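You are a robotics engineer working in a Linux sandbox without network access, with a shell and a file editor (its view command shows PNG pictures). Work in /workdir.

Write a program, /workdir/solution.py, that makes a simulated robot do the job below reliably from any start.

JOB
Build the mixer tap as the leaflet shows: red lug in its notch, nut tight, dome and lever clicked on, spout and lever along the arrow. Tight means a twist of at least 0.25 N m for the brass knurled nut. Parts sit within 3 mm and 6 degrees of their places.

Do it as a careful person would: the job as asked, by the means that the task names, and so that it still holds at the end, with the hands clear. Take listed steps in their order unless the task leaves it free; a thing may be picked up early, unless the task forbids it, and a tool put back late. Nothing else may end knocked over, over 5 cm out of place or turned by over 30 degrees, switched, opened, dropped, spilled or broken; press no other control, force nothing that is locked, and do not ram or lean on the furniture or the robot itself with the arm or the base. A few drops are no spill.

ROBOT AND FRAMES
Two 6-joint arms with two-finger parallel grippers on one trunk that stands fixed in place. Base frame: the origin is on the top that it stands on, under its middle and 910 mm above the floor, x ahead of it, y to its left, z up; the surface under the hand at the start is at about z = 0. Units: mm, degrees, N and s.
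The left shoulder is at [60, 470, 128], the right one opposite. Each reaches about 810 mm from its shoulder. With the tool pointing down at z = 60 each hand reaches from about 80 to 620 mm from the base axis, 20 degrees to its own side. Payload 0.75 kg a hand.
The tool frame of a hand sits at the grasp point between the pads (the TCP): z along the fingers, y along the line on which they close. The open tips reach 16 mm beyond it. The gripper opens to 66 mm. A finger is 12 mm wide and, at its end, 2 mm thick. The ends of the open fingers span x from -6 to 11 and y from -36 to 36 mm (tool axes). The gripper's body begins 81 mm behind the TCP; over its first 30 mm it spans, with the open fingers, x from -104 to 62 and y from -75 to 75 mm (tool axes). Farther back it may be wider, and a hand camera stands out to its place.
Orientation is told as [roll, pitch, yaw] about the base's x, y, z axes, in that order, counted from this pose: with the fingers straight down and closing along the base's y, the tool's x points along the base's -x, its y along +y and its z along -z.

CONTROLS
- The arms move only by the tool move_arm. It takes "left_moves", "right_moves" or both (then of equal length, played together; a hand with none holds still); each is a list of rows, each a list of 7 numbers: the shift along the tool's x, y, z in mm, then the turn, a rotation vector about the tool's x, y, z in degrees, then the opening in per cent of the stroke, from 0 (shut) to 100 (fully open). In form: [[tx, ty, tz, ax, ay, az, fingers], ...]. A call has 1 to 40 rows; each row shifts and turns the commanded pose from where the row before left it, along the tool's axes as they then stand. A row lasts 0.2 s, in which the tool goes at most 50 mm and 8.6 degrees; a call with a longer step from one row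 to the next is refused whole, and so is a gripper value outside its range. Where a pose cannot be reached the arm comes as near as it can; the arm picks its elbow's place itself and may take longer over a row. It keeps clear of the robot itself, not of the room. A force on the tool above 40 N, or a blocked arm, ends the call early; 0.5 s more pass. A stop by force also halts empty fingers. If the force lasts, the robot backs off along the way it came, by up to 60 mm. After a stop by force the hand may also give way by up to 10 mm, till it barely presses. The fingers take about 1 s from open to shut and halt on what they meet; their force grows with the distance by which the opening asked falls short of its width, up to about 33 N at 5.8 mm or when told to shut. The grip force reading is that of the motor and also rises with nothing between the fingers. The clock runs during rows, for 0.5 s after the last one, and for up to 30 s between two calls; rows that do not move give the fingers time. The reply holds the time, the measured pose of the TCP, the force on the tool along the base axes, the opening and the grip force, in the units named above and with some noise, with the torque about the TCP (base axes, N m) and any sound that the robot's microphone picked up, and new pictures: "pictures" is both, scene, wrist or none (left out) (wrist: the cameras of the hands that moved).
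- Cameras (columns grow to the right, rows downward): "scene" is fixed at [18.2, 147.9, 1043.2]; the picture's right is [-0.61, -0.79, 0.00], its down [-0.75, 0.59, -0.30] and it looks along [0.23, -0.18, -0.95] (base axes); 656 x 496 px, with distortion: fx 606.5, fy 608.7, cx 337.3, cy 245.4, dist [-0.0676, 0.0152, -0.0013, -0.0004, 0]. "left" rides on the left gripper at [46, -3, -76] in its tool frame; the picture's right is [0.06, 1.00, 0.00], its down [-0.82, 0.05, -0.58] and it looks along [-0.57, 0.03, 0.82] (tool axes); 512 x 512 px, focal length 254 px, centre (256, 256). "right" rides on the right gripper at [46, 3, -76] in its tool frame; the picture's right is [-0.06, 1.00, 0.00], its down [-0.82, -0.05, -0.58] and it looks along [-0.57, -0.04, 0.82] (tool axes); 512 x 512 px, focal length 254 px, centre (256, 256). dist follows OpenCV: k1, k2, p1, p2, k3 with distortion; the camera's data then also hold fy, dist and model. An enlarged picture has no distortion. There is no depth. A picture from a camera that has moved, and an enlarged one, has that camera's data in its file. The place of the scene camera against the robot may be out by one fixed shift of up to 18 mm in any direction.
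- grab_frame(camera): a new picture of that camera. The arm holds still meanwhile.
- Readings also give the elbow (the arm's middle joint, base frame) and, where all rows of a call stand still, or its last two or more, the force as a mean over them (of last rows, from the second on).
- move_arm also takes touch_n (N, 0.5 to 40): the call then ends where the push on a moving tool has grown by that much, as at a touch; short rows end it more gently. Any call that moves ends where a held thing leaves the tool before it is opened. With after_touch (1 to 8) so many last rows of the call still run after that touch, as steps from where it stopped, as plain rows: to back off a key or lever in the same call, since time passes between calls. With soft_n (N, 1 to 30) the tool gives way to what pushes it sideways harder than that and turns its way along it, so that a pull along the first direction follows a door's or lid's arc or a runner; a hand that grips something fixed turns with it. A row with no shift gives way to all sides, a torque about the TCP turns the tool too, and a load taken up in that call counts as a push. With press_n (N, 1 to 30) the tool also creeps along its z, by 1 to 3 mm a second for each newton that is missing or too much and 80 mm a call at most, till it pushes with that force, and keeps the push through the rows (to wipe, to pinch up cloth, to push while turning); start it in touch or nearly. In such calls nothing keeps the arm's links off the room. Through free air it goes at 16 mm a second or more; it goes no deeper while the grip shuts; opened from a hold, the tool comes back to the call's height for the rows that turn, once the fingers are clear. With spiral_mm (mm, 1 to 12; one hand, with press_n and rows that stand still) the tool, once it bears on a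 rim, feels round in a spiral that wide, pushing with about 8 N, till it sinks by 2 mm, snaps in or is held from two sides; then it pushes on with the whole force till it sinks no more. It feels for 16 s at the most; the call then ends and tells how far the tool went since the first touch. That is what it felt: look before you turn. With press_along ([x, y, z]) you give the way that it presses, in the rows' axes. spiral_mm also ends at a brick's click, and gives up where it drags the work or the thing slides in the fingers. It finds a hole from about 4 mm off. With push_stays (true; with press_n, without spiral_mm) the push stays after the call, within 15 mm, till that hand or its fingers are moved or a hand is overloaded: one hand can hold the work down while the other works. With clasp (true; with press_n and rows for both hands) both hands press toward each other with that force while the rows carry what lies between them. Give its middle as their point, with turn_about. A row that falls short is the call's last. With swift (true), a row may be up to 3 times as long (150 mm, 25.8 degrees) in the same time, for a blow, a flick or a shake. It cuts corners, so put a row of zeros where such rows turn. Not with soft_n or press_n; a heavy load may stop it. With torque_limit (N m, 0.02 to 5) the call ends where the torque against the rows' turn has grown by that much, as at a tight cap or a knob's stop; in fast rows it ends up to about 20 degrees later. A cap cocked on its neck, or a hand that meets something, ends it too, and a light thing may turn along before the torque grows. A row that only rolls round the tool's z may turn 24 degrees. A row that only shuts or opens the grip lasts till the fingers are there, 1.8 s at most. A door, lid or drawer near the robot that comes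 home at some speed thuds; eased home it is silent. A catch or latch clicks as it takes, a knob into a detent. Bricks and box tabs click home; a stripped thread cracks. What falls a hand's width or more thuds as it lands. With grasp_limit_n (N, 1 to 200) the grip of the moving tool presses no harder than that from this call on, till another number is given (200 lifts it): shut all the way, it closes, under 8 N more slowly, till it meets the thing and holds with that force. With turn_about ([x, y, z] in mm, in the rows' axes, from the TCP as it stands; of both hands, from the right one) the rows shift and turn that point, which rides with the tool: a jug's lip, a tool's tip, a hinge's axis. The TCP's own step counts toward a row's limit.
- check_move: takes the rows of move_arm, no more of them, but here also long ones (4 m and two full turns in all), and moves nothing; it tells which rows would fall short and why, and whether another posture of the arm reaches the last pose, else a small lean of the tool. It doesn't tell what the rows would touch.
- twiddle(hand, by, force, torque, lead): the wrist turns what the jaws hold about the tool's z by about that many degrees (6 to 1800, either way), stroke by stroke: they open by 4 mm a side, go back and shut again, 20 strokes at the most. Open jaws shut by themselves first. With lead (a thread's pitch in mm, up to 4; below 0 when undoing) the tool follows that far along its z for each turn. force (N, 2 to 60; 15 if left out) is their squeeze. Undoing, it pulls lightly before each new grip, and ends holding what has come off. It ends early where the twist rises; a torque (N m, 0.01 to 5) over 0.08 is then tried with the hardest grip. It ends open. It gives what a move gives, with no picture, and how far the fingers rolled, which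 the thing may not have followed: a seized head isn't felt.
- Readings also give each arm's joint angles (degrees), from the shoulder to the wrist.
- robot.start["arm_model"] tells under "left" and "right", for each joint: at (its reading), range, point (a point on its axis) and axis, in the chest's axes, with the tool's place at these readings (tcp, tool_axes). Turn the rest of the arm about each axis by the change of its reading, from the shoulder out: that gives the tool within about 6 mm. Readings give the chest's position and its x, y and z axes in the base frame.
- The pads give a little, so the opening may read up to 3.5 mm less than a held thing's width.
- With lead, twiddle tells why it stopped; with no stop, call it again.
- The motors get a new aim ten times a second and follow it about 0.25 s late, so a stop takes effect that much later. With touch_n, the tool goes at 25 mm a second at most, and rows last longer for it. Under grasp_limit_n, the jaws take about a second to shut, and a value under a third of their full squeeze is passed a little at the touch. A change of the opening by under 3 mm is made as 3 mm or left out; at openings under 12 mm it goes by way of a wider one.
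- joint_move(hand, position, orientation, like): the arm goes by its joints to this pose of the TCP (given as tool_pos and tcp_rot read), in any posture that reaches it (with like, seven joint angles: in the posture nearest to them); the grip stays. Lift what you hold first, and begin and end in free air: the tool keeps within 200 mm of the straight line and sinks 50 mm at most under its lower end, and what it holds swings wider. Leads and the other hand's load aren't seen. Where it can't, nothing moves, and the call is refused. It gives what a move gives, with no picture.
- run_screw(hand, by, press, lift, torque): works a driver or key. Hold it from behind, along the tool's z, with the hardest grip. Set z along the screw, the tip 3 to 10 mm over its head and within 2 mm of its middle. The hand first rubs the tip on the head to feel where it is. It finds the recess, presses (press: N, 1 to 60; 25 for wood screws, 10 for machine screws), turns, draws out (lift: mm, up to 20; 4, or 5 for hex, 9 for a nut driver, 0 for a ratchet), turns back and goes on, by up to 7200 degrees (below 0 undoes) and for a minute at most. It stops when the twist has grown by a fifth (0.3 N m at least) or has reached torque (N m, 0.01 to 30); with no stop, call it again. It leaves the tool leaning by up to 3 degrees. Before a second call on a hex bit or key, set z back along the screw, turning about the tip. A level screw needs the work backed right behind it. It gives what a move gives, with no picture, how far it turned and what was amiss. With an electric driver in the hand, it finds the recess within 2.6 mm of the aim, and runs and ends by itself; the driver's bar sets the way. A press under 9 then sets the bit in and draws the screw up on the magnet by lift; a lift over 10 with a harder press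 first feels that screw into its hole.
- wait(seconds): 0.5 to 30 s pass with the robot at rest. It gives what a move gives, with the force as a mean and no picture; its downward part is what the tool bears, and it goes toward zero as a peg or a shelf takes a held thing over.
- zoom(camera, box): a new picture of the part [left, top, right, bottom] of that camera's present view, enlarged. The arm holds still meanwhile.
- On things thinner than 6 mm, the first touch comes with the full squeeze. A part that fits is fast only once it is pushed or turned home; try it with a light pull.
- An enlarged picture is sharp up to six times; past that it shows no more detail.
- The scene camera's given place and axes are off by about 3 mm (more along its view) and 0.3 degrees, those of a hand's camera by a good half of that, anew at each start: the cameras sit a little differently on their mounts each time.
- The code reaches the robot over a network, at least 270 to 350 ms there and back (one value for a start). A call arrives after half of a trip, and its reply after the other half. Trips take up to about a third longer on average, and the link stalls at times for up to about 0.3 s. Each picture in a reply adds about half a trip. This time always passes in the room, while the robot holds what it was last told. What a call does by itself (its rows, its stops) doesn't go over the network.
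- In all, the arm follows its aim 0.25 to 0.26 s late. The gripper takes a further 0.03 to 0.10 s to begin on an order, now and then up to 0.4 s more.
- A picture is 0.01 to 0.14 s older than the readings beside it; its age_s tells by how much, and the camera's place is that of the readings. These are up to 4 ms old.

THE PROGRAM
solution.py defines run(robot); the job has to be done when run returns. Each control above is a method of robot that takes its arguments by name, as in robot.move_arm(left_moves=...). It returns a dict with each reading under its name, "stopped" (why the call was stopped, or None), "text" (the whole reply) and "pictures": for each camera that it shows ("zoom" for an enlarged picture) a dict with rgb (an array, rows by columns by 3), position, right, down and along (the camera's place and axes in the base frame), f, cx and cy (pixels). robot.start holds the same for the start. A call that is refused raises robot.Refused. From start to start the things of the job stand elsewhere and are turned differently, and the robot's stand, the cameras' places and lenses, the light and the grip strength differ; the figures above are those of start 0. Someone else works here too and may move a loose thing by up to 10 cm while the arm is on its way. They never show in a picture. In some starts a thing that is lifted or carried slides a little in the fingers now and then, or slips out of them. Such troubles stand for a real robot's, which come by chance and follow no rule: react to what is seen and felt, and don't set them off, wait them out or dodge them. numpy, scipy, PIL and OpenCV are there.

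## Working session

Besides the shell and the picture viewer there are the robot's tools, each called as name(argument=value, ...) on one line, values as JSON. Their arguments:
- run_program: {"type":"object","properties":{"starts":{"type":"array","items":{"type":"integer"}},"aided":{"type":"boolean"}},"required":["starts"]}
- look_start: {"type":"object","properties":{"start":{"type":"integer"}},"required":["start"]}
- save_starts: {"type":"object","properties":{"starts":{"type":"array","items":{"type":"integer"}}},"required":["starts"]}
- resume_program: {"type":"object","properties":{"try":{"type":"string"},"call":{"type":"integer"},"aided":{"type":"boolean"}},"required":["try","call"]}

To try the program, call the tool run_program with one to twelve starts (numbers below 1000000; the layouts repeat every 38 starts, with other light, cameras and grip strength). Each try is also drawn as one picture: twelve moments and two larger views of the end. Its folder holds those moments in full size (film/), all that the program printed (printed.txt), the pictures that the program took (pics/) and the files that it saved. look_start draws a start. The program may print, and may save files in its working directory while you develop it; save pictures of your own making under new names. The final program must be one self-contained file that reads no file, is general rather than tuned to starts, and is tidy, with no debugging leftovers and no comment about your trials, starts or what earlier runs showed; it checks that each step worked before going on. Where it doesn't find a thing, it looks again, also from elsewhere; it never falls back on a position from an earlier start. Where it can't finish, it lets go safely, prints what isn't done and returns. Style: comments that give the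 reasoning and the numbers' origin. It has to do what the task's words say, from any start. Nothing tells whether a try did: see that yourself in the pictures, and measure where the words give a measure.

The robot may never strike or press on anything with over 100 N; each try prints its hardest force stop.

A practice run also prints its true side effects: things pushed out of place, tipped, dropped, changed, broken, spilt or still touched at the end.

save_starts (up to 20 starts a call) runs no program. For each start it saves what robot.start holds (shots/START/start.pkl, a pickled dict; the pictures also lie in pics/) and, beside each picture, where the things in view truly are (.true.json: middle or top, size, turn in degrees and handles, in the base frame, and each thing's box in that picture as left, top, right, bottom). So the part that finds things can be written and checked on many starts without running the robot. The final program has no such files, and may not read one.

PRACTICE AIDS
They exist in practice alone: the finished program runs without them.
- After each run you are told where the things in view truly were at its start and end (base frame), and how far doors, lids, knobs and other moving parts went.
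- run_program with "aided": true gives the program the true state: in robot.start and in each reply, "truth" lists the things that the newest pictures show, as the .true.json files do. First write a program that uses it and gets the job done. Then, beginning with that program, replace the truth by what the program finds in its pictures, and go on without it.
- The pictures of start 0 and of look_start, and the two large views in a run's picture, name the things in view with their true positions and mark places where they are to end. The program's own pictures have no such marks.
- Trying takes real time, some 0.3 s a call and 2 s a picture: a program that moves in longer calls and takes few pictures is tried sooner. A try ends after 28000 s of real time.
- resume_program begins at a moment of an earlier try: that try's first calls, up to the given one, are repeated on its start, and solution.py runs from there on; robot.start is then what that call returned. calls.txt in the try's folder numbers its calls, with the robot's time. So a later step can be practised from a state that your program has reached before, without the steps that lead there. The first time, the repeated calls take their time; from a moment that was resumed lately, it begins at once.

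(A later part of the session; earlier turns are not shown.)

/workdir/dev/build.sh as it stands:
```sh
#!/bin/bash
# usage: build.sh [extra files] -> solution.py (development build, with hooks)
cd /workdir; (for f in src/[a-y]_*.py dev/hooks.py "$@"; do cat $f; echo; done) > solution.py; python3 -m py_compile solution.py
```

run_program(starts=[1044,1045,1046,1047,1048,1049])

```text
start 1044: the program ran to its end; ended at 933 s after 356 calls; force stops 0; side effects: none; picture: runs/048_start1044/film.png
truly, at the start (base frame, mm): tap body block middle [208.0, -57.0, 84.0], turned -139.0 degrees; tap cartridge middle [143.0, 357.0, 33.0], turned 178.0 degrees; swivel spout middle [260.0, -262.0, 30.0], turned 88.0 degrees; brass knurled nut middle [265.0, 335.0, 20.0], turned 74.0 degrees; chrome dome cover middle [296.0, 171.0, 36.0], turned -97.0 degrees; tap lever middle [427.0, 308.0, 15.0], turned -28.0 degrees; tap parts board middle [266.0, -22.0, 40.0], turned -97.0 degrees; tap leaflet middle [599.0, -57.0, 133.0], turned -92.0 degrees
truly, at the end (base frame, mm): tap body block middle [210.0, -57.0, 84.0], turned -140.0 degrees; swivel spout middle [190.0, -74.0, 133.0], turned -139.0 degrees; chrome dome cover middle [255.0, -18.0, 157.0], turned -103.0 degrees; tap lever middle [226.0, -44.0, 205.0], turned -139.0 degrees
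Trying again: the cartridge is not where it should be.
Trying again: stopped in row 9 (left hand): the held thing left the tool; the commanded pose is now the measured one.
The cartridge is not in the fingers.
The nut is tight at 0.53 N m.
The tap is built.

start 1045: the program ran to its end; ended at 827 s after 311 calls; force stops 0; side effects: none; picture: runs/048_start1045/film.png
truly, at the start (base frame, mm): tap body block middle [209.0, 8.0, 84.0], turned 99.0 degrees; tap cartridge middle [167.0, 293.0, 42.0], turned -89.0 degrees; swivel spout middle [301.0, -172.0, 67.0], turned 1.0 degrees; brass knurled nut middle [206.0, 375.0, 21.0], turned 10.0 degrees; chrome dome cover middle [210.0, 206.0, 36.0], turned -9.0 degrees; tap lever middle [440.0, 337.0, 28.0], turned -32.0 degrees; tap parts board middle [293.0, 28.0, 40.0], turned -89.0 degrees; tap leaflet middle [592.0, -66.0, 133.0], turned -80.0 degrees
truly, at the end (base frame, mm): tap body block middle [212.0, 10.0, 84.0], turned 100.0 degrees; tap cartridge middle [224.0, -49.0, 164.0], turned 100.0 degrees; swivel spout middle [207.0, 35.0, 133.0], turned 101.0 degrees; brass knurled nut middle [223.0, -49.0, 161.0], turned -171.0 degrees; chrome dome cover middle [223.0, -49.0, 157.0], turned 16.0 degrees; tap lever middle [216.0, -12.0, 205.0], turned 100.0 degrees
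The nut is tight at 0.52 N m.
The tap is built.

start 1046: the program ran to its end; ended at 944 s after 352 calls; force stops 0; side effects: none; picture: runs/048_start1046/film.png
truly, at the start (base frame, mm): tap body block middle [244.0, -78.0, 84.0], turned -25.0 degrees; tap cartridge middle [142.0, 128.0, 42.0], turned 135.0 degrees; swivel spout middle [290.0, -338.0, 25.0], turned -50.0 degrees; brass knurled nut middle [274.0, 362.0, 14.0], turned 69.0 degrees; chrome dome cover middle [280.0, 152.0, 36.0], turned -92.0 degrees; tap lever middle [391.0, 364.0, 19.0], turned 173.0 degrees; tap parts board middle [268.0, -43.0, 40.0], turned -92.0 degrees; tap leaflet middle [584.0, -124.0, 133.0], turned -84.0 degrees
truly, at the end (base frame, mm): tap body block middle [247.0, -76.0, 84.0], turned -26.0 degrees; swivel spout middle [271.0, -87.0, 133.0], turned -26.0 degrees; chrome dome cover middle [194.0, -50.0, 157.0], turned -103.0 degrees; tap lever middle [228.0, -67.0, 205.0], turned -27.0 degrees
The nut is tight at 0.59 N m.
The tap is built.

start 1047: the program ran to its end; ended at 846 s after 313 calls; force stops 0; side effects: none; picture: runs/048_start1047/film.png
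truly, at the start (base frame, mm): tap body block middle [246.0, -13.0, 84.0], turned -89.0 degrees; tap cartridge middle [188.0, 145.0, 42.0], turned -91.0 degrees; swivel spout middle [326.0, -229.0, 30.0], turned 89.0 degrees; brass knurled nut middle [220.0, 347.0, 19.0], turned 98.0 degrees; chrome dome cover middle [142.0, 261.0, 36.0], turned -180.0 degrees; tap lever middle [384.0, 366.0, 12.0], turned 127.0 degrees; tap parts board middle [286.0, -13.0, 40.0], turned -89.0 degrees; tap leaflet middle [594.0, -21.0, 133.0], turned -81.0 degrees
truly, at the end (base frame, mm): tap body block middle [249.0, -17.0, 84.0], turned -90.0 degrees; tap cartridge middle [248.0, 43.0, 164.0], turned -90.0 degrees; swivel spout middle [248.0, -43.0, 133.0], turned -91.0 degrees; brass knurled nut middle [249.0, 43.0, 161.0], turned 82.0 degrees; chrome dome cover middle [249.0, 43.0, 157.0], turned -171.0 degrees; tap lever middle [249.0, 5.0, 205.0], turned -91.0 degrees
The nut is tight at 0.52 N m.
The tap is built.

start 1048: the program ran to its end; ended at 1044 s after 383 calls; force stops 0; side effects: none; picture: runs/048_start1048/film.png
truly, at the start (base frame, mm): tap body block middle [190.0, 35.0, 84.0], turned 8.0 degrees; tap cartridge middle [84.0, 210.0, 18.0], turned 84.0 degrees; swivel spout middle [209.0, -270.0, 25.0], turned 101.0 degrees; brass knurled nut middle [356.0, 352.0, 19.0], turned 0.0 degrees; chrome dome cover middle [289.0, 195.0, 36.0], turned -98.0 degrees; tap lever middle [228.0, 328.0, 28.0], turned 48.0 degrees; tap parts board middle [256.0, 3.0, 40.0], turned -98.0 degrees; tap leaflet middle [609.0, 24.0, 133.0], turned -102.0 degrees
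truly, at the end (base frame, mm): tap body block middle [184.0, 33.0, 84.0], turned 7.0 degrees; tap cartridge middle [125.0, 24.0, 164.0], turned 8.0 degrees; swivel spout middle [209.0, 34.0, 133.0], turned 6.0 degrees; brass knurled nut middle [124.0, 26.0, 161.0], turned 110.0 degrees; chrome dome cover middle [124.0, 26.0, 157.0], turned 179.0 degrees; tap lever middle [163.0, 29.0, 205.0], turned 6.0 degrees
The nut is tight at 0.51 N m.
The lever has slid in the fingers; taking it afresh.
The tap is built.

start 1049: the program ran to its end; ended at 893 s after 361 calls; force stops 0; side effects: none; picture: runs/048_start1049/film.png
truly, at the start (base frame, mm): tap body block middle [292.0, -2.0, 84.0], turned -176.0 degrees; tap cartridge middle [167.0, 163.0, 42.0], turned -90.0 degrees; swivel spout middle [296.0, -246.0, 30.0], turned 74.0 degrees; brass knurled nut middle [288.0, 287.0, 23.0], turned 59.0 degrees; chrome dome cover middle [251.0, 153.0, 36.0], turned 126.0 degrees; tap lever middle [393.0, 213.0, 28.0], turned -93.0 degrees; tap parts board middle [308.0, 2.0, 40.0], turned -90.0 degrees; tap leaflet middle [596.0, 54.0, 133.0], turned -96.0 degrees
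truly, at the end (base frame, mm): tap body block middle [299.0, 15.0, 84.0], turned -171.0 degrees; swivel spout middle [273.0, 12.0, 133.0], turned -172.0 degrees; chrome dome cover middle [358.0, 24.0, 157.0], turned 134.0 degrees; tap lever middle [321.0, 18.0, 205.0], turned -170.0 degrees
The nut is tight at 0.52 N m.
The tap is built.
```

run_program(starts=[1050,1051,1052,1053,1054,1055])

```text
start 1050: the program ran to its end; ended at 875 s after 339 calls; force stops 0; side effects: none; picture: runs/049_start1050/film.png
truly, at the start (base frame, mm): tap body block middle [284.0, -35.0, 84.0], turned -81.0 degrees; tap cartridge middle [136.0, 67.0, 33.0], turned -81.0 degrees; swivel spout middle [345.0, -298.0, 29.0], turned 100.0 degrees; brass knurled nut middle [209.0, 280.0, 23.0], turned -94.0 degrees; chrome dome cover middle [230.0, 160.0, 36.0], turned -97.0 degrees; tap lever middle [393.0, 352.0, 19.0], turned -43.0 degrees; tap parts board middle [308.0, -41.0, 40.0], turned -89.0 degrees; tap leaflet middle [601.0, -69.0, 133.0], turned -97.0 degrees
truly, at the end (base frame, mm): tap body block middle [286.0, -36.0, 84.0], turned -81.0 degrees; tap cartridge middle [275.0, 22.0, 164.0], turned -81.0 degrees; swivel spout middle [290.0, -62.0, 133.0], turned -81.0 degrees; brass knurled nut middle [276.0, 23.0, 161.0], turned -152.0 degrees; chrome dome cover middle [276.0, 23.0, 157.0], turned -112.0 degrees; tap lever middle [283.0, -15.0, 205.0], turned -81.0 degrees
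The nut is tight at 0.54 N m.
The tap is built.

start 1051: the program ran to its end; ended at 918 s after 334 calls; force stops 0; side effects: none; picture: runs/049_start1051/film.png
truly, at the start (base frame, mm): tap body block middle [188.0, 14.0, 80.0], turned -174.0 degrees; tap cartridge middle [138.0, 263.0, 42.0], turned 115.0 degrees; swivel spout middle [293.0, -228.0, 67.0], turned 2.0 degrees; brass knurled nut middle [210.0, 328.0, 19.0], turned -11.0 degrees; chrome dome cover middle [250.0, -134.0, 36.0], turned -56.0 degrees; tap lever middle [349.0, 336.0, 15.0], turned 166.0 degrees; tap parts board middle [279.0, -28.0, 40.0], turned -88.0 degrees; tap leaflet middle [577.0, -6.0, 133.0], turned -90.0 degrees
truly, at the end (base frame, mm): tap body block middle [191.0, 14.0, 80.0], turned -174.0 degrees; swivel spout middle [164.0, 11.0, 128.0], turned -174.0 degrees; chrome dome cover middle [248.0, 20.0, 156.0], turned -47.0 degrees; tap lever middle [208.0, 15.0, 202.0], turned -173.0 degrees
The nut is tight at 0.56 N m.
The tap is built.

start 1052: the program ran to its end; ended at 1210 s after 477 calls; force stops 1, the hardest at 40 N; side effects: none; picture: runs/049_start1052/film.png
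truly, at the start (base frame, mm): tap body block middle [252.0, -44.0, 84.0], turned -14.0 degrees; tap cartridge middle [163.0, 171.0, 42.0], turned 17.0 degrees; swivel spout middle [264.0, -287.0, 30.0], turned 19.0 degrees; brass knurled nut middle [306.0, 272.0, 23.0], turned -22.0 degrees; chrome dome cover middle [273.0, 187.0, 36.0], turned -67.0 degrees; tap lever middle [426.0, 208.0, 28.0], turned -82.0 degrees; tap parts board middle [290.0, -13.0, 40.0], turned -91.0 degrees; tap leaflet middle [591.0, 25.0, 133.0], turned -84.0 degrees
truly, at the end (base frame, mm): tap body block middle [253.0, -42.0, 84.0], turned -15.0 degrees; swivel spout middle [278.0, -48.0, 133.0], turned -15.0 degrees; chrome dome cover middle [195.0, -26.0, 157.0], turned -131.0 degrees; tap lever middle [232.0, -36.0, 205.0], turned -16.0 degrees
Trying again: stopped in row 6 (left hand): the held thing left the tool; the commanded pose is now the measured one.
The cartridge is not in the fingers.
The nut is tight at 0.55 N m.
Trying again: stopped in row 7 (left hand): the held thing left the tool; the commanded pose is now the measured one.
The dome is not in the fingers.
Trying again: stopped in row 27 (left hand): the held thing left the tool; the commanded pose is now the measured one.
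The dome is not in the fingers.
The tap is built.

start 1053: the program ran to its end; ended at 1170 s after 460 calls; force stops 0; side effects: none; picture: runs/049_start1053/film.png
truly, at the start (base frame, mm): tap body block middle [234.0, -72.0, 84.0], turned -177.0 degrees; tap cartridge middle [89.0, 291.0, 18.0], turned 90.0 degrees; swivel spout middle [282.0, -315.0, 25.0], turned 118.0 degrees; brass knurled nut middle [255.0, 333.0, 19.0], turned -143.0 degrees; chrome dome cover middle [181.0, 177.0, 36.0], turned 173.0 degrees; tap lever middle [340.0, 240.0, 28.0], turned 9.0 degrees; tap parts board middle [265.0, -26.0, 40.0], turned -94.0 degrees; tap leaflet middle [599.0, -95.0, 133.0], turned -87.0 degrees
truly, at the end (base frame, mm): tap body block middle [237.0, -69.0, 84.0], turned -177.0 degrees; swivel spout middle [212.0, -71.0, 133.0], turned -177.0 degrees; chrome dome cover middle [297.0, -66.0, 157.0], turned 146.0 degrees; tap lever middle [259.0, -68.0, 205.0], turned -178.0 degrees
Trying again: the robot keeps its arm from going there.
Trying again: the robot keeps its arm from going there.
Trying again: the robot keeps its arm from going there.
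Trying again: the robot keeps its arm from going there.
Trying again: the robot keeps its arm from going there.
The nut is tight at 0.57 N m.
The tap is built.

start 1054: the program ran to its end; ended at 1090 s after 417 calls; force stops 0; side effects: none; picture: runs/049_start1054/film.png
truly, at the start (base frame, mm): tap body block middle [284.0, -44.0, 84.0], turned 132.0 degrees; tap cartridge middle [102.0, 210.0, 18.0], turned 81.0 degrees; swivel spout middle [294.0, -244.0, 67.0], turned -2.0 degrees; brass knurled nut middle [274.0, 223.0, 23.0], turned -13.0 degrees; chrome dome cover middle [310.0, 150.0, 36.0], turned -92.0 degrees; tap lever middle [372.0, 316.0, 28.0], turned 78.0 degrees; tap parts board middle [297.0, -44.0, 40.0], turned -92.0 degrees; tap leaflet middle [617.0, -45.0, 133.0], turned -87.0 degrees
truly, at the end (base frame, mm): tap body block middle [290.0, -41.0, 84.0], turned 133.0 degrees; swivel spout middle [271.0, -23.0, 133.0], turned 134.0 degrees; chrome dome cover middle [331.0, -84.0, 157.0], turned -19.0 degrees; tap lever middle [304.0, -57.0, 205.0], turned 134.0 degrees
Trying again: a pose is out of reach.
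The nut is tight at 0.52 N m.
The lever has slid in the fingers; taking it afresh.
The tap is built.

start 1055: the program ran to its end; ended at 964 s after 361 calls; force stops 0; side effects: none; picture: runs/049_start1055/film.png
truly, at the start (base frame, mm): tap body block middle [295.0, -18.0, 84.0], turned 139.0 degrees; tap cartridge middle [460.0, 385.0, 18.0], turned -8.0 degrees; swivel spout middle [317.0, -294.0, 35.0], turned 161.0 degrees; brass knurled nut middle [219.0, 248.0, 23.0], turned 114.0 degrees; chrome dome cover middle [339.0, 181.0, 36.0], turned -5.0 degrees; tap lever middle [335.0, 293.0, 28.0], turned -79.0 degrees; tap parts board middle [304.0, -17.0, 40.0], turned -91.0 degrees; tap leaflet middle [612.0, -17.0, 133.0], turned -94.0 degrees
truly, at the end (base frame, mm): tap body block middle [298.0, -15.0, 84.0], turned 140.0 degrees; swivel spout middle [278.0, 1.0, 133.0], turned 141.0 degrees; chrome dome cover middle [344.0, -53.0, 157.0], turned -48.0 degrees; tap lever middle [316.0, -28.0, 205.0], turned 139.0 degrees
The nut is tight at 0.55 N m.
The tap is built.
```

View /workdir/runs/049_start1052/film.png

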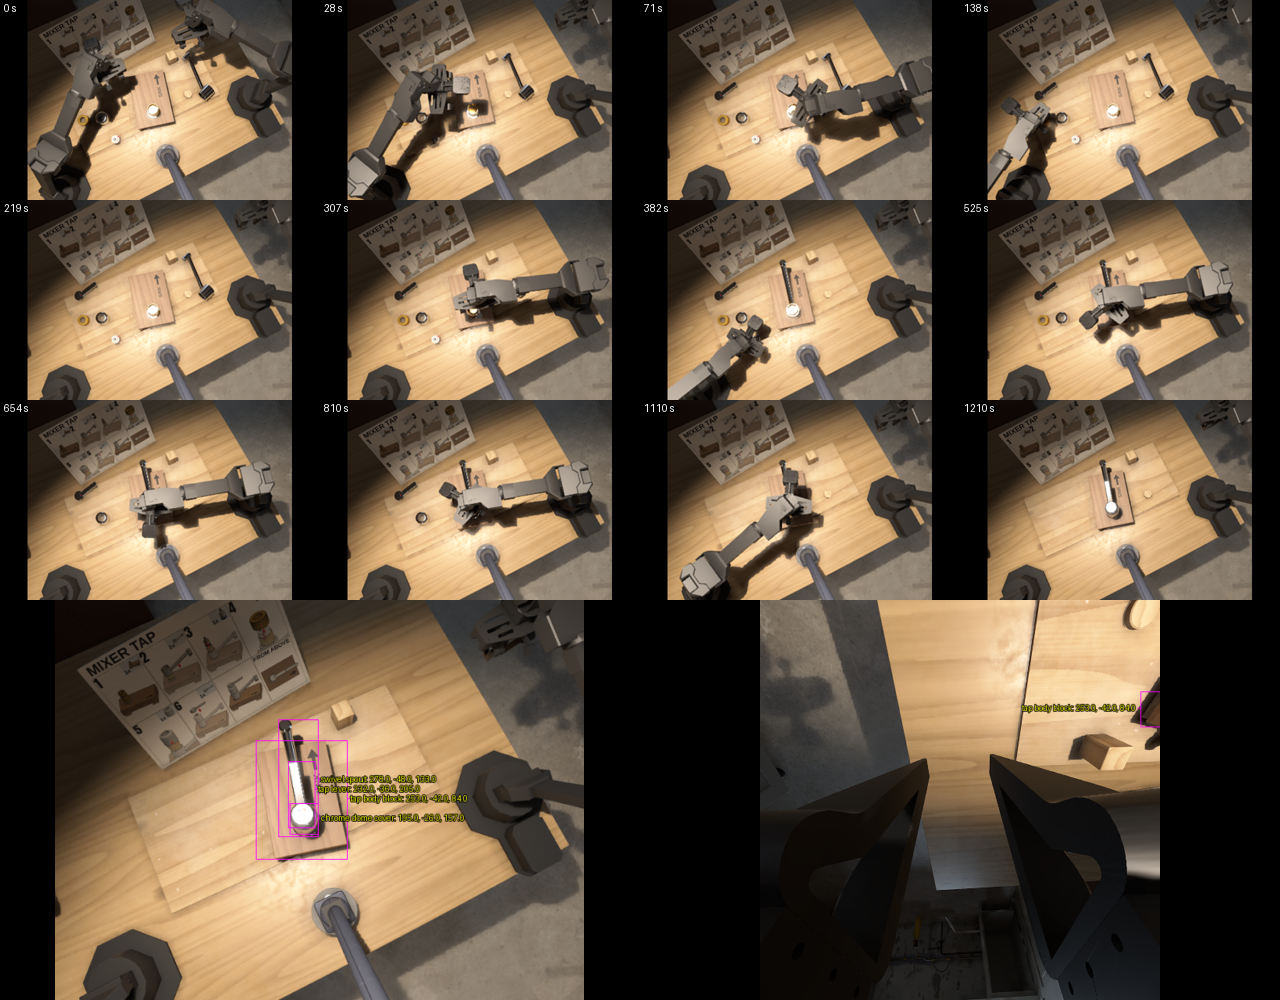

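```bash
cd /workdir; ls runs/049_start1052; grep -n -i -E "limit|stop" runs/049_start1052/calls.txt | cut -c1-260 | grep -v torque_limit | head; wc -l runs/049_start1052/calls.txt; tail -3 runs/049_start1052/calls.txt | cut -c1-250
```

```text
calls.txt
film
film.png
pics
printed.txt
solution.py
477 runs/049_start1052/calls.txt
475 1202.7 s move_arm
476 1204.9 s move_arm
477 1209.7 s move_arm
```

run_program(starts=[1056,1057,1058,1059,1060,1061])

```text
start 1056: the program ran to its end; ended at 879 s after 338 calls; force stops 0; side effects: none; picture: runs/050_start1056/film.png
truly, at the start (base frame, mm): tap body block middle [306.0, -3.0, 84.0], turned -10.0 degrees; tap cartridge middle [284.0, 168.0, 42.0], turned -177.0 degrees; swivel spout middle [318.0, -284.0, 26.0], turned -70.0 degrees; brass knurled nut middle [262.0, 331.0, 23.0], turned -123.0 degrees; chrome dome cover middle [130.0, 313.0, 34.0], turned -32.0 degrees; tap lever middle [390.0, 257.0, 28.0], turned 127.0 degrees; tap parts board middle [289.0, 2.0, 40.0], turned -89.0 degrees; tap leaflet middle [605.0, -50.0, 133.0], turned -101.0 degrees
truly, at the end (base frame, mm): tap body block middle [306.0, -6.0, 84.0], turned -8.0 degrees; tap cartridge middle [246.0, 1.0, 164.0], turned -10.0 degrees; swivel spout middle [331.0, -11.0, 133.0], turned -9.0 degrees; brass knurled nut middle [246.0, 3.0, 161.0], turned 134.0 degrees; chrome dome cover middle [246.0, 3.0, 157.0], turned 101.0 degrees; tap lever middle [284.0, -3.0, 205.0], turned -9.0 degrees
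Trying again: stopped in row 6 (right hand): the held thing left the tool; the commanded pose is now the measured one.
The spout is not in the fingers.
The nut is tight at 0.57 N m.
The tap is built.

start 1057: the program ran to its end; ended at 941 s after 344 calls; force stops 0; side effects: none; picture: runs/050_start1057/film.png
truly, at the start (base frame, mm): tap body block middle [292.0, -16.0, 84.0], turned -83.0 degrees; tap cartridge middle [191.0, 295.0, 42.0], turned -118.0 degrees; swivel spout middle [288.0, -200.0, 67.0], turned -3.0 degrees; brass knurled nut middle [289.0, 340.0, 23.0], turned -110.0 degrees; chrome dome cover middle [326.0, 202.0, 36.0], turned 151.0 degrees; tap lever middle [433.0, 295.0, 28.0], turned 54.0 degrees; tap parts board middle [291.0, 0.0, 40.0], turned -93.0 degrees; tap leaflet middle [610.0, -28.0, 133.0], turned -95.0 degrees
truly, at the end (base frame, mm): tap body block middle [294.0, -16.0, 84.0], turned -82.0 degrees; tap cartridge middle [285.0, 43.0, 164.0], turned -83.0 degrees; swivel spout middle [296.0, -42.0, 133.0], turned -83.0 degrees; chrome dome cover middle [286.0, 43.0, 157.0], turned 130.0 degrees; tap lever middle [291.0, 5.0, 205.0], turned -82.0 degrees
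Trying again: the cartridge is not where it should be.
The nut is tight at 0.53 N m.
The tap is built.

start 1058: the program ran to its end; ended at 997 s after 386 calls; force stops 0; side effects: none; picture: runs/050_start1058/film.png
truly, at the start (base frame, mm): tap body block middle [253.0, -28.0, 84.0], turned -88.0 degrees; tap cartridge middle [82.0, 76.0, 19.0], turned 92.0 degrees; swivel spout middle [266.0, -275.0, 30.0], turned 117.0 degrees; brass knurled nut middle [226.0, 282.0, 23.0], turned -178.0 degrees; chrome dome cover middle [290.0, 169.0, 36.0], turned -88.0 degrees; tap lever middle [392.0, 251.0, 28.0], turned 75.0 degrees; tap parts board middle [293.0, -26.0, 40.0], turned -88.0 degrees; tap leaflet middle [598.0, -102.0, 133.0], turned -83.0 degrees
truly, at the end (base frame, mm): tap body block middle [260.0, -32.0, 84.0], turned -89.0 degrees; tap cartridge middle [258.0, 28.0, 164.0], turned -90.0 degrees; swivel spout middle [264.0, -58.0, 133.0], turned -87.0 degrees; brass knurled nut middle [260.0, 28.0, 161.0], turned -19.0 degrees; chrome dome cover middle [260.0, 28.0, 157.0], turned -33.0 degrees; tap lever middle [261.0, -10.0, 205.0], turned -88.0 degrees
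The nut is tight at 0.53 N m.
Trying again: the dome is not where it should be.
The tap is built.

start 1059: the program ran to its end; ended at 855 s after 318 calls; force stops 0; side effects: none; picture: runs/050_start1059/film.png
truly, at the start (base frame, mm): tap body block middle [194.0, -76.0, 80.0], turned -177.0 degrees; tap cartridge middle [147.0, 50.0, 42.0], turned -70.0 degrees; swivel spout middle [245.0, -226.0, 30.0], turned 22.0 degrees; brass knurled nut middle [240.0, 372.0, 14.0], turned -27.0 degrees; chrome dome cover middle [304.0, 101.0, 36.0], turned 155.0 degrees; tap lever middle [411.0, 373.0, 13.0], turned 90.0 degrees; tap parts board middle [290.0, -12.0, 40.0], turned -91.0 degrees; tap leaflet middle [595.0, -11.0, 133.0], turned -101.0 degrees
truly, at the end (base frame, mm): tap body block middle [197.0, -74.0, 80.0], turned -176.0 degrees; swivel spout middle [169.0, -75.0, 128.0], turned -177.0 degrees; chrome dome cover middle [254.0, -70.0, 156.0], turned 158.0 degrees; tap lever middle [214.0, -73.0, 202.0], turned -177.0 degrees
The nut is tight at 0.54 N m.
The tap is built.

start 1060: the program ran to its end; ended at 1087 s after 385 calls; force stops 0; side effects: none; picture: runs/050_start1060/film.png
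truly, at the start (base frame, mm): tap body block middle [227.0, 10.0, 84.0], turned 11.0 degrees; tap cartridge middle [163.0, 177.0, 42.0], turned -68.0 degrees; swivel spout middle [189.0, -205.0, 33.0], turned 155.0 degrees; brass knurled nut middle [214.0, 297.0, 23.0], turned 72.0 degrees; chrome dome cover middle [233.0, 201.0, 36.0], turned -89.0 degrees; tap lever middle [356.0, 312.0, 28.0], turned 63.0 degrees; tap leaflet middle [536.0, -100.0, 133.0], turned -93.0 degrees; tap parts board middle [252.0, 17.0, 40.0], turned -90.0 degrees
truly, at the end (base frame, mm): tap body block middle [226.0, 5.0, 84.0], turned 12.0 degrees; tap cartridge middle [167.0, -8.0, 164.0], turned 11.0 degrees; swivel spout middle [251.0, 9.0, 133.0], turned 11.0 degrees; brass knurled nut middle [167.0, -7.0, 161.0], turned -31.0 degrees; chrome dome cover middle [167.0, -7.0, 157.0], turned -101.0 degrees; tap lever middle [204.0, 0.0, 205.0], turned 10.0 degrees
Trying again: the nut is not where it should be.
The nut is tight at 0.52 N m.
The tap is built.

start 1061: the program ran to its end; ended at 1166 s after 467 calls; force stops 0; side effects: none; picture: runs/050_start1061/film.png
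truly, at the start (base frame, mm): tap body block middle [276.0, 19.0, 84.0], turned 146.0 degrees; tap cartridge middle [193.0, 196.0, 42.0], turned -66.0 degrees; swivel spout middle [189.0, -194.0, 32.0], turned -171.0 degrees; brass knurled nut middle [218.0, 357.0, 22.0], turned 90.0 degrees; chrome dome cover middle [284.0, 205.0, 36.0], turned -91.0 degrees; tap lever middle [365.0, 345.0, 28.0], turned -4.0 degrees; tap parts board middle [275.0, 10.0, 40.0], turned -91.0 degrees; tap leaflet middle [600.0, 99.0, 133.0], turned -97.0 degrees
truly, at the end (base frame, mm): tap body block middle [285.0, 21.0, 84.0], turned 148.0 degrees; tap cartridge middle [336.0, -9.0, 164.0], turned 148.0 degrees; swivel spout middle [263.0, 35.0, 133.0], turned 148.0 degrees; brass knurled nut middle [336.0, -10.0, 161.0], turned -53.0 degrees; chrome dome cover middle [336.0, -10.0, 157.0], turned -63.0 degrees; tap lever middle [303.0, 10.0, 205.0], turned 147.0 degrees
Trying again: the cartridge is not where it should be.
The nut is tight at 0.50 N m.
Trying again: stopped in row 5 (left hand): the held thing left the tool; the commanded pose is now the measured one.
The lever is not in the fingers.
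The tap is built.
```

run_program(starts=[1062,1063,1064,1065,1066,1067])

```text
start 1062: the program ran to its end; ended at 948 s after 365 calls; force stops 0; side effects: none; picture: runs/051_start1062/film.png
truly, at the start (base frame, mm): tap body block middle [220.0, -11.0, 84.0], turned -28.0 degrees; tap cartridge middle [172.0, 167.0, 42.0], turned -72.0 degrees; swivel spout middle [312.0, -289.0, 27.0], turned -50.0 degrees; brass knurled nut middle [295.0, 366.0, 14.0], turned 43.0 degrees; chrome dome cover middle [140.0, 307.0, 33.0], turned 49.0 degrees; tap lever middle [422.0, 312.0, 31.0], turned -124.0 degrees; tap parts board middle [288.0, -11.0, 40.0], turned -93.0 degrees; tap leaflet middle [596.0, -94.0, 133.0], turned -90.0 degrees
truly, at the end (base frame, mm): tap body block middle [219.0, -13.0, 84.0], turned -28.0 degrees; swivel spout middle [242.0, -23.0, 133.0], turned -27.0 degrees; chrome dome cover middle [166.0, 15.0, 157.0], turned 50.0 degrees; tap lever middle [199.0, -2.0, 205.0], turned -28.0 degrees
Trying again: the nut is not where it should be.
The nut is not in the fingers.
The nut is tight at 0.55 N m.
The tap is built.

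start 1063: the program ran to its end; ended at 1023 s after 401 calls; force stops 0; side effects: none; picture: runs/051_start1063/film.png
truly, at the start (base frame, mm): tap body block middle [220.0, -35.0, 84.0], turned -111.0 degrees; tap cartridge middle [169.0, 213.0, 42.0], turned 56.0 degrees; swivel spout middle [314.0, -338.0, 25.0], turned -58.0 degrees; brass knurled nut middle [354.0, 234.0, 23.0], turned 114.0 degrees; chrome dome cover middle [311.0, 156.0, 36.0], turned -93.0 degrees; tap lever middle [232.0, 437.0, 19.0], turned 144.0 degrees; tap parts board middle [294.0, -38.0, 40.0], turned -93.0 degrees; tap leaflet middle [586.0, 20.0, 133.0], turned -94.0 degrees
truly, at the end (base frame, mm): tap body block middle [224.0, -38.0, 84.0], turned -111.0 degrees; tap cartridge middle [244.0, 18.0, 164.0], turned -111.0 degrees; swivel spout middle [215.0, -62.0, 133.0], turned -111.0 degrees; brass knurled nut middle [246.0, 18.0, 161.0], turned 105.0 degrees; chrome dome cover middle [246.0, 18.0, 157.0], turned -101.0 degrees; tap lever middle [232.0, -18.0, 205.0], turned -111.0 degrees
Trying again: stopped in row 6 (right hand): the held thing left the tool; the commanded pose is now the measured one.
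The spout is not in the fingers.
Trying again: stopped in row 5 (left hand): the held thing left the tool; the commanded pose is now the measured one.
The nut is not in the fingers.
The nut is tight at 0.59 N m.
Trying again: the lever is not where it should be.
The tap is built.

start 1064: the program ran to its end; ended at 907 s after 344 calls; force stops 0; side effects: none; picture: runs/051_start1064/film.png
truly, at the start (base frame, mm): tap body block middle [226.0, -31.0, 84.0], turned -19.0 degrees; tap cartridge middle [195.0, 138.0, 42.0], turned -85.0 degrees; swivel spout middle [295.0, -255.0, 34.0], turned 154.0 degrees; brass knurled nut middle [258.0, 241.0, 23.0], turned 177.0 degrees; chrome dome cover middle [295.0, 152.0, 36.0], turned 71.0 degrees; tap lever middle [344.0, 345.0, 28.0], turned 91.0 degrees; tap parts board middle [289.0, -15.0, 40.0], turned -91.0 degrees; tap leaflet middle [612.0, -30.0, 133.0], turned -98.0 degrees
truly, at the end (base frame, mm): tap body block middle [226.0, -32.0, 84.0], turned -19.0 degrees; tap cartridge middle [168.0, -14.0, 164.0], turned -20.0 degrees; swivel spout middle [250.0, -39.0, 133.0], turned -18.0 degrees; brass knurled nut middle [169.0, -13.0, 161.0], turned -74.0 degrees; chrome dome cover middle [169.0, -13.0, 157.0], turned 53.0 degrees; tap lever middle [205.0, -24.0, 205.0], turned -18.0 degrees
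Trying again: the nut is not where it should be.
The nut is tight at 0.57 N m.
The tap is built.

start 1065: the program ran to its end; ended at 969 s after 368 calls; force stops 0; side effects: none; picture: runs/051_start1065/film.png
truly, at the start (base frame, mm): tap body block middle [330.0, -11.0, 84.0], turned 6.0 degrees; tap cartridge middle [170.0, -59.0, 42.0], turned 93.0 degrees; swivel spout middle [256.0, -276.0, 27.0], turned -92.0 degrees; brass knurled nut middle [435.0, 355.0, 19.0], turned -5.0 degrees; chrome dome cover middle [132.0, 79.0, 33.0], turned -169.0 degrees; tap lever middle [322.0, 352.0, 19.0], turned -34.0 degrees; tap parts board middle [296.0, 0.0, 40.0], turned -90.0 degrees; tap leaflet middle [589.0, 30.0, 133.0], turned -86.0 degrees
truly, at the end (base frame, mm): tap body block middle [330.0, -8.0, 84.0], turned 5.0 degrees; tap cartridge middle [271.0, -15.0, 164.0], turned 5.0 degrees; swivel spout middle [356.0, -5.0, 133.0], turned 5.0 degrees; brass knurled nut middle [271.0, -13.0, 161.0], turned -103.0 degrees; chrome dome cover middle [271.0, -13.0, 157.0], turned 141.0 degrees; tap lever middle [309.0, -10.0, 205.0], turned 5.0 degrees
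Trying again: stopped in row 10 (right hand): the held thing left the tool; the commanded pose is now the measured one.
The spout is not in the fingers.
Trying again: the nut is not where it should be.
The nut is tight at 0.51 N m.
The tap is built.

start 1066: the program ran to its end; ended at 998 s after 390 calls; force stops 0; side effects: none; picture: runs/051_start1066/film.png
truly, at the start (base frame, mm): tap body block middle [311.0, -44.0, 84.0], turned 130.0 degrees; tap cartridge middle [137.0, 216.0, 42.0], turned 67.0 degrees; swivel spout middle [315.0, -331.0, 25.0], turned -67.0 degrees; brass knurled nut middle [272.0, 260.0, 23.0], turned -61.0 degrees; chrome dome cover middle [321.0, 180.0, 36.0], turned -168.0 degrees; tap lever middle [388.0, 283.0, 28.0], turned 156.0 degrees; tap parts board middle [285.0, -31.0, 40.0], turned -87.0 degrees; tap leaflet middle [587.0, 4.0, 133.0], turned -95.0 degrees
truly, at the end (base frame, mm): tap body block middle [321.0, -41.0, 84.0], turned 132.0 degrees; tap cartridge middle [362.0, -85.0, 164.0], turned 130.0 degrees; swivel spout middle [303.0, -23.0, 133.0], turned 133.0 degrees; chrome dome cover middle [361.0, -86.0, 157.0], turned -98.0 degrees; tap lever middle [336.0, -57.0, 205.0], turned 130.0 degrees
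The nut is tight at 0.51 N m.
The tap is built.

start 1067: the program ran to its end; ended at 969 s after 378 calls; force stops 0; side effects: none; picture: runs/051_start1067/film.png
truly, at the start (base frame, mm): tap body block middle [202.0, -11.0, 84.0], turned -16.0 degrees; tap cartridge middle [143.0, 239.0, 42.0], turned -71.0 degrees; swivel spout middle [255.0, -177.0, 67.0], turned -1.0 degrees; brass knurled nut middle [248.0, 340.0, 23.0], turned 142.0 degrees; chrome dome cover middle [159.0, 359.0, 36.0], turned -164.0 degrees; tap lever middle [340.0, 247.0, 28.0], turned -93.0 degrees; tap parts board middle [255.0, 23.0, 40.0], turned -91.0 degrees; tap leaflet middle [598.0, -81.0, 133.0], turned -89.0 degrees
truly, at the end (base frame, mm): tap body block middle [194.0, -14.0, 84.0], turned -14.0 degrees; tap cartridge middle [136.0, -1.0, 164.0], turned -18.0 degrees; swivel spout middle [219.0, -22.0, 133.0], turned -15.0 degrees; brass knurled nut middle [136.0, 0.0, 161.0], turned 70.0 degrees; chrome dome cover middle [136.0, 0.0, 157.0], turned -102.0 degrees; tap lever middle [173.0, -10.0, 205.0], turned -15.0 degrees
The nut is tight at 0.64 N m.
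The tap is built.
```

run_program(starts=[1068,1069,1070,1071,1072,1073])

```text
start 1068: the program ran to its end; ended at 1136 s after 437 calls; force stops 0; side effects: tap lever is still touched; picture: runs/052_start1068/film.png
truly, at the start (base frame, mm): tap body block middle [226.0, -80.0, 84.0], turned -178.0 degrees; tap cartridge middle [318.0, 94.0, 42.0], turned -14.0 degrees; swivel spout middle [273.0, -244.0, 33.0], turned 168.0 degrees; brass knurled nut middle [393.0, 350.0, 19.0], turned -12.0 degrees; chrome dome cover middle [279.0, 181.0, 36.0], turned -86.0 degrees; tap lever middle [230.0, 386.0, 19.0], turned -17.0 degrees; tap parts board middle [288.0, -14.0, 40.0], turned -86.0 degrees; tap leaflet middle [595.0, -3.0, 133.0], turned -82.0 degrees
truly, at the end (base frame, mm): tap body block middle [229.0, -80.0, 84.0], turned -179.0 degrees; tap cartridge middle [290.0, -78.0, 164.0], turned -179.0 degrees; swivel spout middle [204.0, -81.0, 133.0], turned -179.0 degrees; brass knurled nut middle [289.0, -79.0, 161.0], turned -164.0 degrees; chrome dome cover middle [289.0, -79.0, 157.0], turned -139.0 degrees; tap lever middle [344.0, 479.0, 303.0], turned 15.0 degrees
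Trying again: stopped in row 5 (right hand): the held thing left the tool; the commanded pose is now the measured one.
The spout is not in the fingers.
The nut is tight at 0.51 N m.
Trying again: stopped in row 6 (right hand): the held thing left the tool; the commanded pose is now the measured one.
The dome is not in the fingers.
Trying again: a pose is out of reach.
Trying again: a pose is out of reach.
Trying again: a pose is out of reach.
Trying again: a pose is out of reach.
Trying again: a pose is out of reach.
Trying again: a pose is out of reach.
Trying again: a pose is out of reach.
Trying again: a pose is out of reach.
Trying again: a pose is out of reach.
Trying again: a pose is out of reach.
Trying again: a pose is out of reach.
Trying again: a pose is out of reach.
Trying again: a pose is out of reach.
Trying again: a pose is out of reach.
Trying again: a pose is out of reach.
Trying again: a pose is out of reach.
Trying again: a pose is out of reach.
Trying again: a pose is out of reach.
Trying again: a pose is out of reach.
Trying again: a pose is out of reach.
Trying again: a pose is out of reach.
Trying again: a pose is out of reach.
Trying again: a pose is out of reach.
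Trying again: a pose is out of reach.
Trying again: a pose is out of reach.
Trying again: a pose is out of reach.
Trying again: a pose is out of reach.
Trying again: a pose is out of reach.
Trying again: a pose is out of reach.
Trying again: a pose is out of reach.
Stopped: the lever is not home. Not done: lever.
The hands may not be clear: a pose is out of reach.

start 1069: the program ran to its end; ended at 1097 s after 443 calls; force stops 0; side effects: none; picture: runs/052_start1069/film.png
truly, at the start (base frame, mm): tap body block middle [308.0, 5.0, 84.0], turned -151.0 degrees; tap cartridge middle [94.0, 307.0, 16.0], turned -93.0 degrees; swivel spout middle [272.0, -270.0, 30.0], turned 16.0 degrees; brass knurled nut middle [227.0, 360.0, 22.0], turned -127.0 degrees; chrome dome cover middle [299.0, 209.0, 36.0], turned -89.0 degrees; tap lever middle [350.0, 305.0, 28.0], turned 16.0 degrees; tap parts board middle [296.0, 14.0, 40.0], turned -89.0 degrees; tap leaflet middle [567.0, -132.0, 133.0], turned -91.0 degrees
truly, at the end (base frame, mm): tap body block middle [314.0, 8.0, 84.0], turned -150.0 degrees; tap cartridge middle [366.0, 40.0, 164.0], turned -153.0 degrees; swivel spout middle [293.0, -6.0, 133.0], turned -149.0 degrees; brass knurled nut middle [366.0, 39.0, 161.0], turned 87.0 degrees; chrome dome cover middle [366.0, 39.0, 157.0], turned -71.0 degrees; tap lever middle [333.0, 20.0, 205.0], turned -152.0 degrees
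The nut is tight at 0.50 N m.
Trying again: the dome is not where it should be.
The tap is built.

start 1070: the program ran to its end; ended at 850 s after 327 calls; force stops 0; side effects: none; picture: runs/052_start1070/film.png
truly, at the start (base frame, mm): tap body block middle [218.0, 26.0, 84.0], turned -23.0 degrees; tap cartridge middle [226.0, 185.0, 42.0], turned -92.0 degrees; swivel spout middle [307.0, -290.0, 30.0], turned 174.0 degrees; brass knurled nut middle [197.0, 324.0, 23.0], turned -85.0 degrees; chrome dome cover middle [104.0, 329.0, 33.0], turned -121.0 degrees; tap lever middle [343.0, 255.0, 28.0], turned 64.0 degrees; tap parts board middle [251.0, -2.0, 40.0], turned -90.0 degrees; tap leaflet middle [566.0, -10.0, 133.0], turned -91.0 degrees
truly, at the end (base frame, mm): tap body block middle [219.0, 21.0, 84.0], turned -22.0 degrees; tap cartridge middle [163.0, 43.0, 164.0], turned -22.0 degrees; swivel spout middle [243.0, 11.0, 133.0], turned -22.0 degrees; brass knurled nut middle [163.0, 44.0, 161.0], turned -82.0 degrees; chrome dome cover middle [163.0, 44.0, 157.0], turned -56.0 degrees; tap lever middle [198.0, 30.0, 205.0], turned -22.0 degrees
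The nut is tight at 0.54 N m.
The tap is built.

start 1071: the program ran to its end; ended at 919 s after 340 calls; force stops 0; side effects: none; picture: runs/052_start1071/film.png
truly, at the start (base frame, mm): tap body block middle [256.0, 0.0, 84.0], turned -90.0 degrees; tap cartridge middle [78.0, 126.0, 18.0], turned 94.0 degrees; swivel spout middle [238.0, -264.0, 29.0], turned -141.0 degrees; brass knurled nut middle [279.0, 294.0, 23.0], turned -169.0 degrees; chrome dome cover middle [301.0, 195.0, 36.0], turned -90.0 degrees; tap lever middle [222.0, 376.0, 19.0], turned 171.0 degrees; tap parts board middle [296.0, 0.0, 40.0], turned -90.0 degrees; tap leaflet middle [611.0, -32.0, 133.0], turned -82.0 degrees
truly, at the end (base frame, mm): tap body block middle [260.0, -2.0, 84.0], turned -91.0 degrees; tap cartridge middle [259.0, 58.0, 164.0], turned -91.0 degrees; swivel spout middle [258.0, -28.0, 133.0], turned -92.0 degrees; brass knurled nut middle [260.0, 58.0, 161.0], turned 172.0 degrees; chrome dome cover middle [260.0, 58.0, 157.0], turned -106.0 degrees; tap lever middle [261.0, 20.0, 205.0], turned -89.0 degrees
The nut is tight at 0.53 N m.
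The tap is built.

start 1072: the program ran to its end; ended at 860 s after 318 calls; force stops 0; side effects: none; picture: runs/052_start1072/film.png
truly, at the start (base frame, mm): tap body block middle [291.0, 25.0, 84.0], turned 3.0 degrees; tap cartridge middle [192.0, 220.0, 42.0], turned 84.0 degrees; swivel spout middle [289.0, -304.0, 26.0], turned 99.0 degrees; brass knurled nut middle [278.0, 250.0, 23.0], turned 39.0 degrees; chrome dome cover middle [178.0, -105.0, 36.0], turned 5.0 degrees; tap lever middle [271.0, 335.0, 14.0], turned 1.0 degrees; tap parts board middle [263.0, -28.0, 40.0], turned -97.0 degrees; tap leaflet middle [604.0, -84.0, 133.0], turned -86.0 degrees
truly, at the end (base frame, mm): tap body block middle [288.0, 20.0, 84.0], turned 4.0 degrees; tap cartridge middle [229.0, 14.0, 164.0], turned 3.0 degrees; swivel spout middle [314.0, 20.0, 133.0], turned 3.0 degrees; brass knurled nut middle [228.0, 15.0, 161.0], turned 51.0 degrees; chrome dome cover middle [228.0, 15.0, 157.0], turned -36.0 degrees; tap lever middle [267.0, 18.0, 205.0], turned 4.0 degrees
The nut is tight at 0.52 N m.
The tap is built.

start 1073: the program ran to its end; ended at 1093 s after 394 calls; force stops 0; side effects: none; picture: runs/052_start1073/film.png
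truly, at the start (base frame, mm): tap body block middle [223.0, 34.0, 84.0], turned -173.0 degrees; tap cartridge middle [156.0, 369.0, 33.0], turned 48.0 degrees; swivel spout middle [302.0, -253.0, 30.0], turned 100.0 degrees; brass knurled nut middle [265.0, 341.0, 20.0], turned 81.0 degrees; chrome dome cover middle [161.0, 240.0, 36.0], turned -16.0 degrees; tap lever middle [433.0, 285.0, 28.0], turned 35.0 degrees; tap parts board middle [271.0, -12.0, 40.0], turned -94.0 degrees; tap leaflet middle [603.0, -72.0, 133.0], turned -95.0 degrees
truly, at the end (base frame, mm): tap body block middle [228.0, 32.0, 84.0], turned -174.0 degrees; swivel spout middle [203.0, 30.0, 133.0], turned -174.0 degrees; chrome dome cover middle [288.0, 38.0, 157.0], turned -23.0 degrees; tap lever middle [250.0, 34.0, 205.0], turned -174.0 degrees
Trying again: stopped in row 6 (right hand): the held thing left the tool; the commanded pose is now the measured one.
The spout is not in the fingers.
The nut is tight at 0.53 N m.
The dome has slid in the fingers; taking it afresh.
Trying again: stopped in row 5 (left hand): the held thing left the tool; the commanded pose is now the measured one.
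The lever is not in the fingers.
The tap is built.
```

```bash
cd /workdir; md5sum solution.py dev/final_v3.py; diff -rq src /tmp/src_v3; ls runs | tail -3; tail -22 runs/052_start1068/calls.txt; ls runs/052_start1068/pics | tail -8; ls runs/052_start1068/film
```

```text
2a279b7576e18215b2206085be5d576a  solution.py
2a279b7576e18215b2206085be5d576a  dev/final_v3.py
052_start1071
052_start1072
052_start1073
416 1084.8 s move_arm
417 1087.2 s move_arm
418 1088.9 s move_arm
419 1091.2 s move_arm
420 1093.8 s move_arm
421 1094.2 s zoom
422 1098.3 s move_arm
423 1098.7 s zoom
424 1104.2 s move_arm
425 1107.7 s move_arm
426 1108.1 s zoom
427 1110.2 s move_arm
428 1111.4 s move_arm
429 1114.0 s move_arm
430 1115.8 s move_arm
431 1117.7 s move_arm
432 1119.0 s move_arm
433 1119.3 s zoom
434 1127.1 s move_arm
435 1127.4 s zoom
436 1128.3 s zoom
437 1136.3 s move_arm
471_zoom.json
471_zoom.png
478_zoom.json
478_zoom.png
480_zoom.json
480_zoom.png
481_zoom.json
481_zoom.png
00_0s.png
01_28s.png
02_59s.png
03_135s.png
04_219s.png
05_284s.png
06_359s.png
07_460s.png
08_578s.png
09_753s.png
10_938s.png
11_1136s.png
```

View /workdir/runs/052_start1068/film.png

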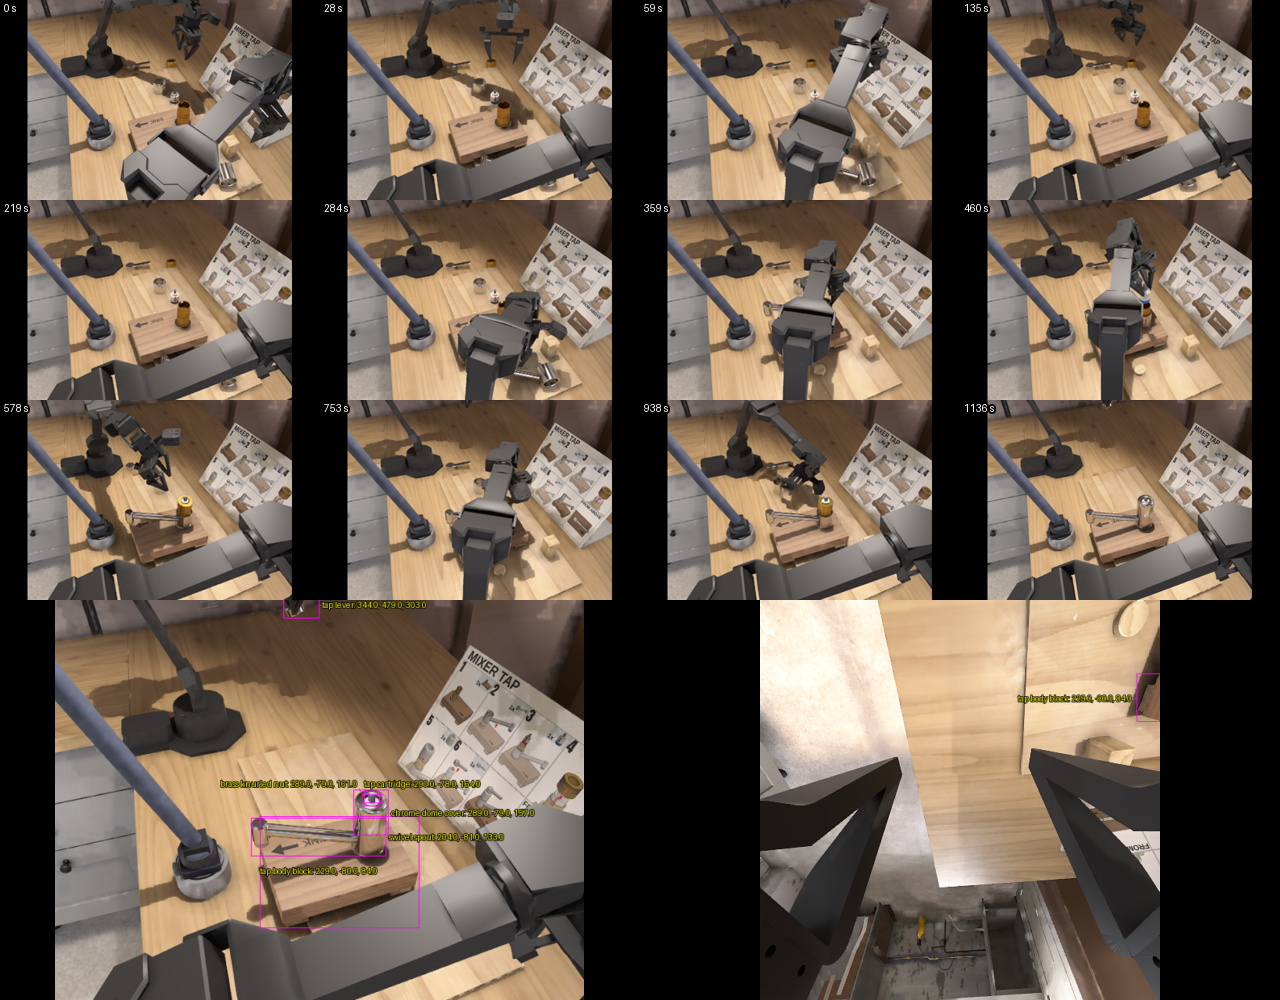

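```bash
cd /workdir; ls runs/052_start1068/pics | grep png | tail -7; python3 - <<'EOF'
import glob,json
from PIL import Image
fs=sorted(glob.glob('/workdir/runs/052_start1068/pics/*.png'))[-6:]
im=Image.new('RGB',(1200,800))
for i,f in enumerate(fs):
    im.paste(Image.open(f).resize((400,400)),(400*(i%3),400*(i//3)))
    d=json.load(open(f[:-4]+'.json'));print(f[-13:],{k:d[k] for k in d if k in('position','along','right')})
im.save('/workdir/v/p.png')
EOF
dev/build.sh
```

```text
451_zoom.png
465_zoom.png
467_zoom.png
471_zoom.png
478_zoom.png
480_zoom.png
481_zoom.png
/465_zoom.png {'position': [174.7, -95.2, 311.3], 'right': [-0.2433, 0.9698, 0.0123], 'along': [0.8609, 0.2218, -0.4578]}
/467_zoom.png {'position': [313.7, -185.7, 311.2], 'right': [-0.976, -0.2157, -0.0292], 'along': [-0.1681, 0.8323, -0.5283]}
/471_zoom.png {'position': [211.3, 376.5, 143.3], 'right': [0.5071, 0.8586, 0.0752], 'along': [0.104, 0.0257, -0.9943]}
/478_zoom.png {'position': [193.6, 389.3, 133.8], 'right': [0.4974, 0.8628, 0.0914], 'along': [0.1329, 0.0284, -0.9907]}
/480_zoom.png {'position': [276.8, -85.6, 316.3], 'right': [-0.1708, -0.9837, 0.057], 'along': [-0.0101, -0.0561, -0.9984]}
/481_zoom.png {'position': [276.8, -85.6, 316.2], 'right': [-0.1708, -0.9837, 0.0569], 'along': [-0.01, -0.056, -0.9984]}
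```

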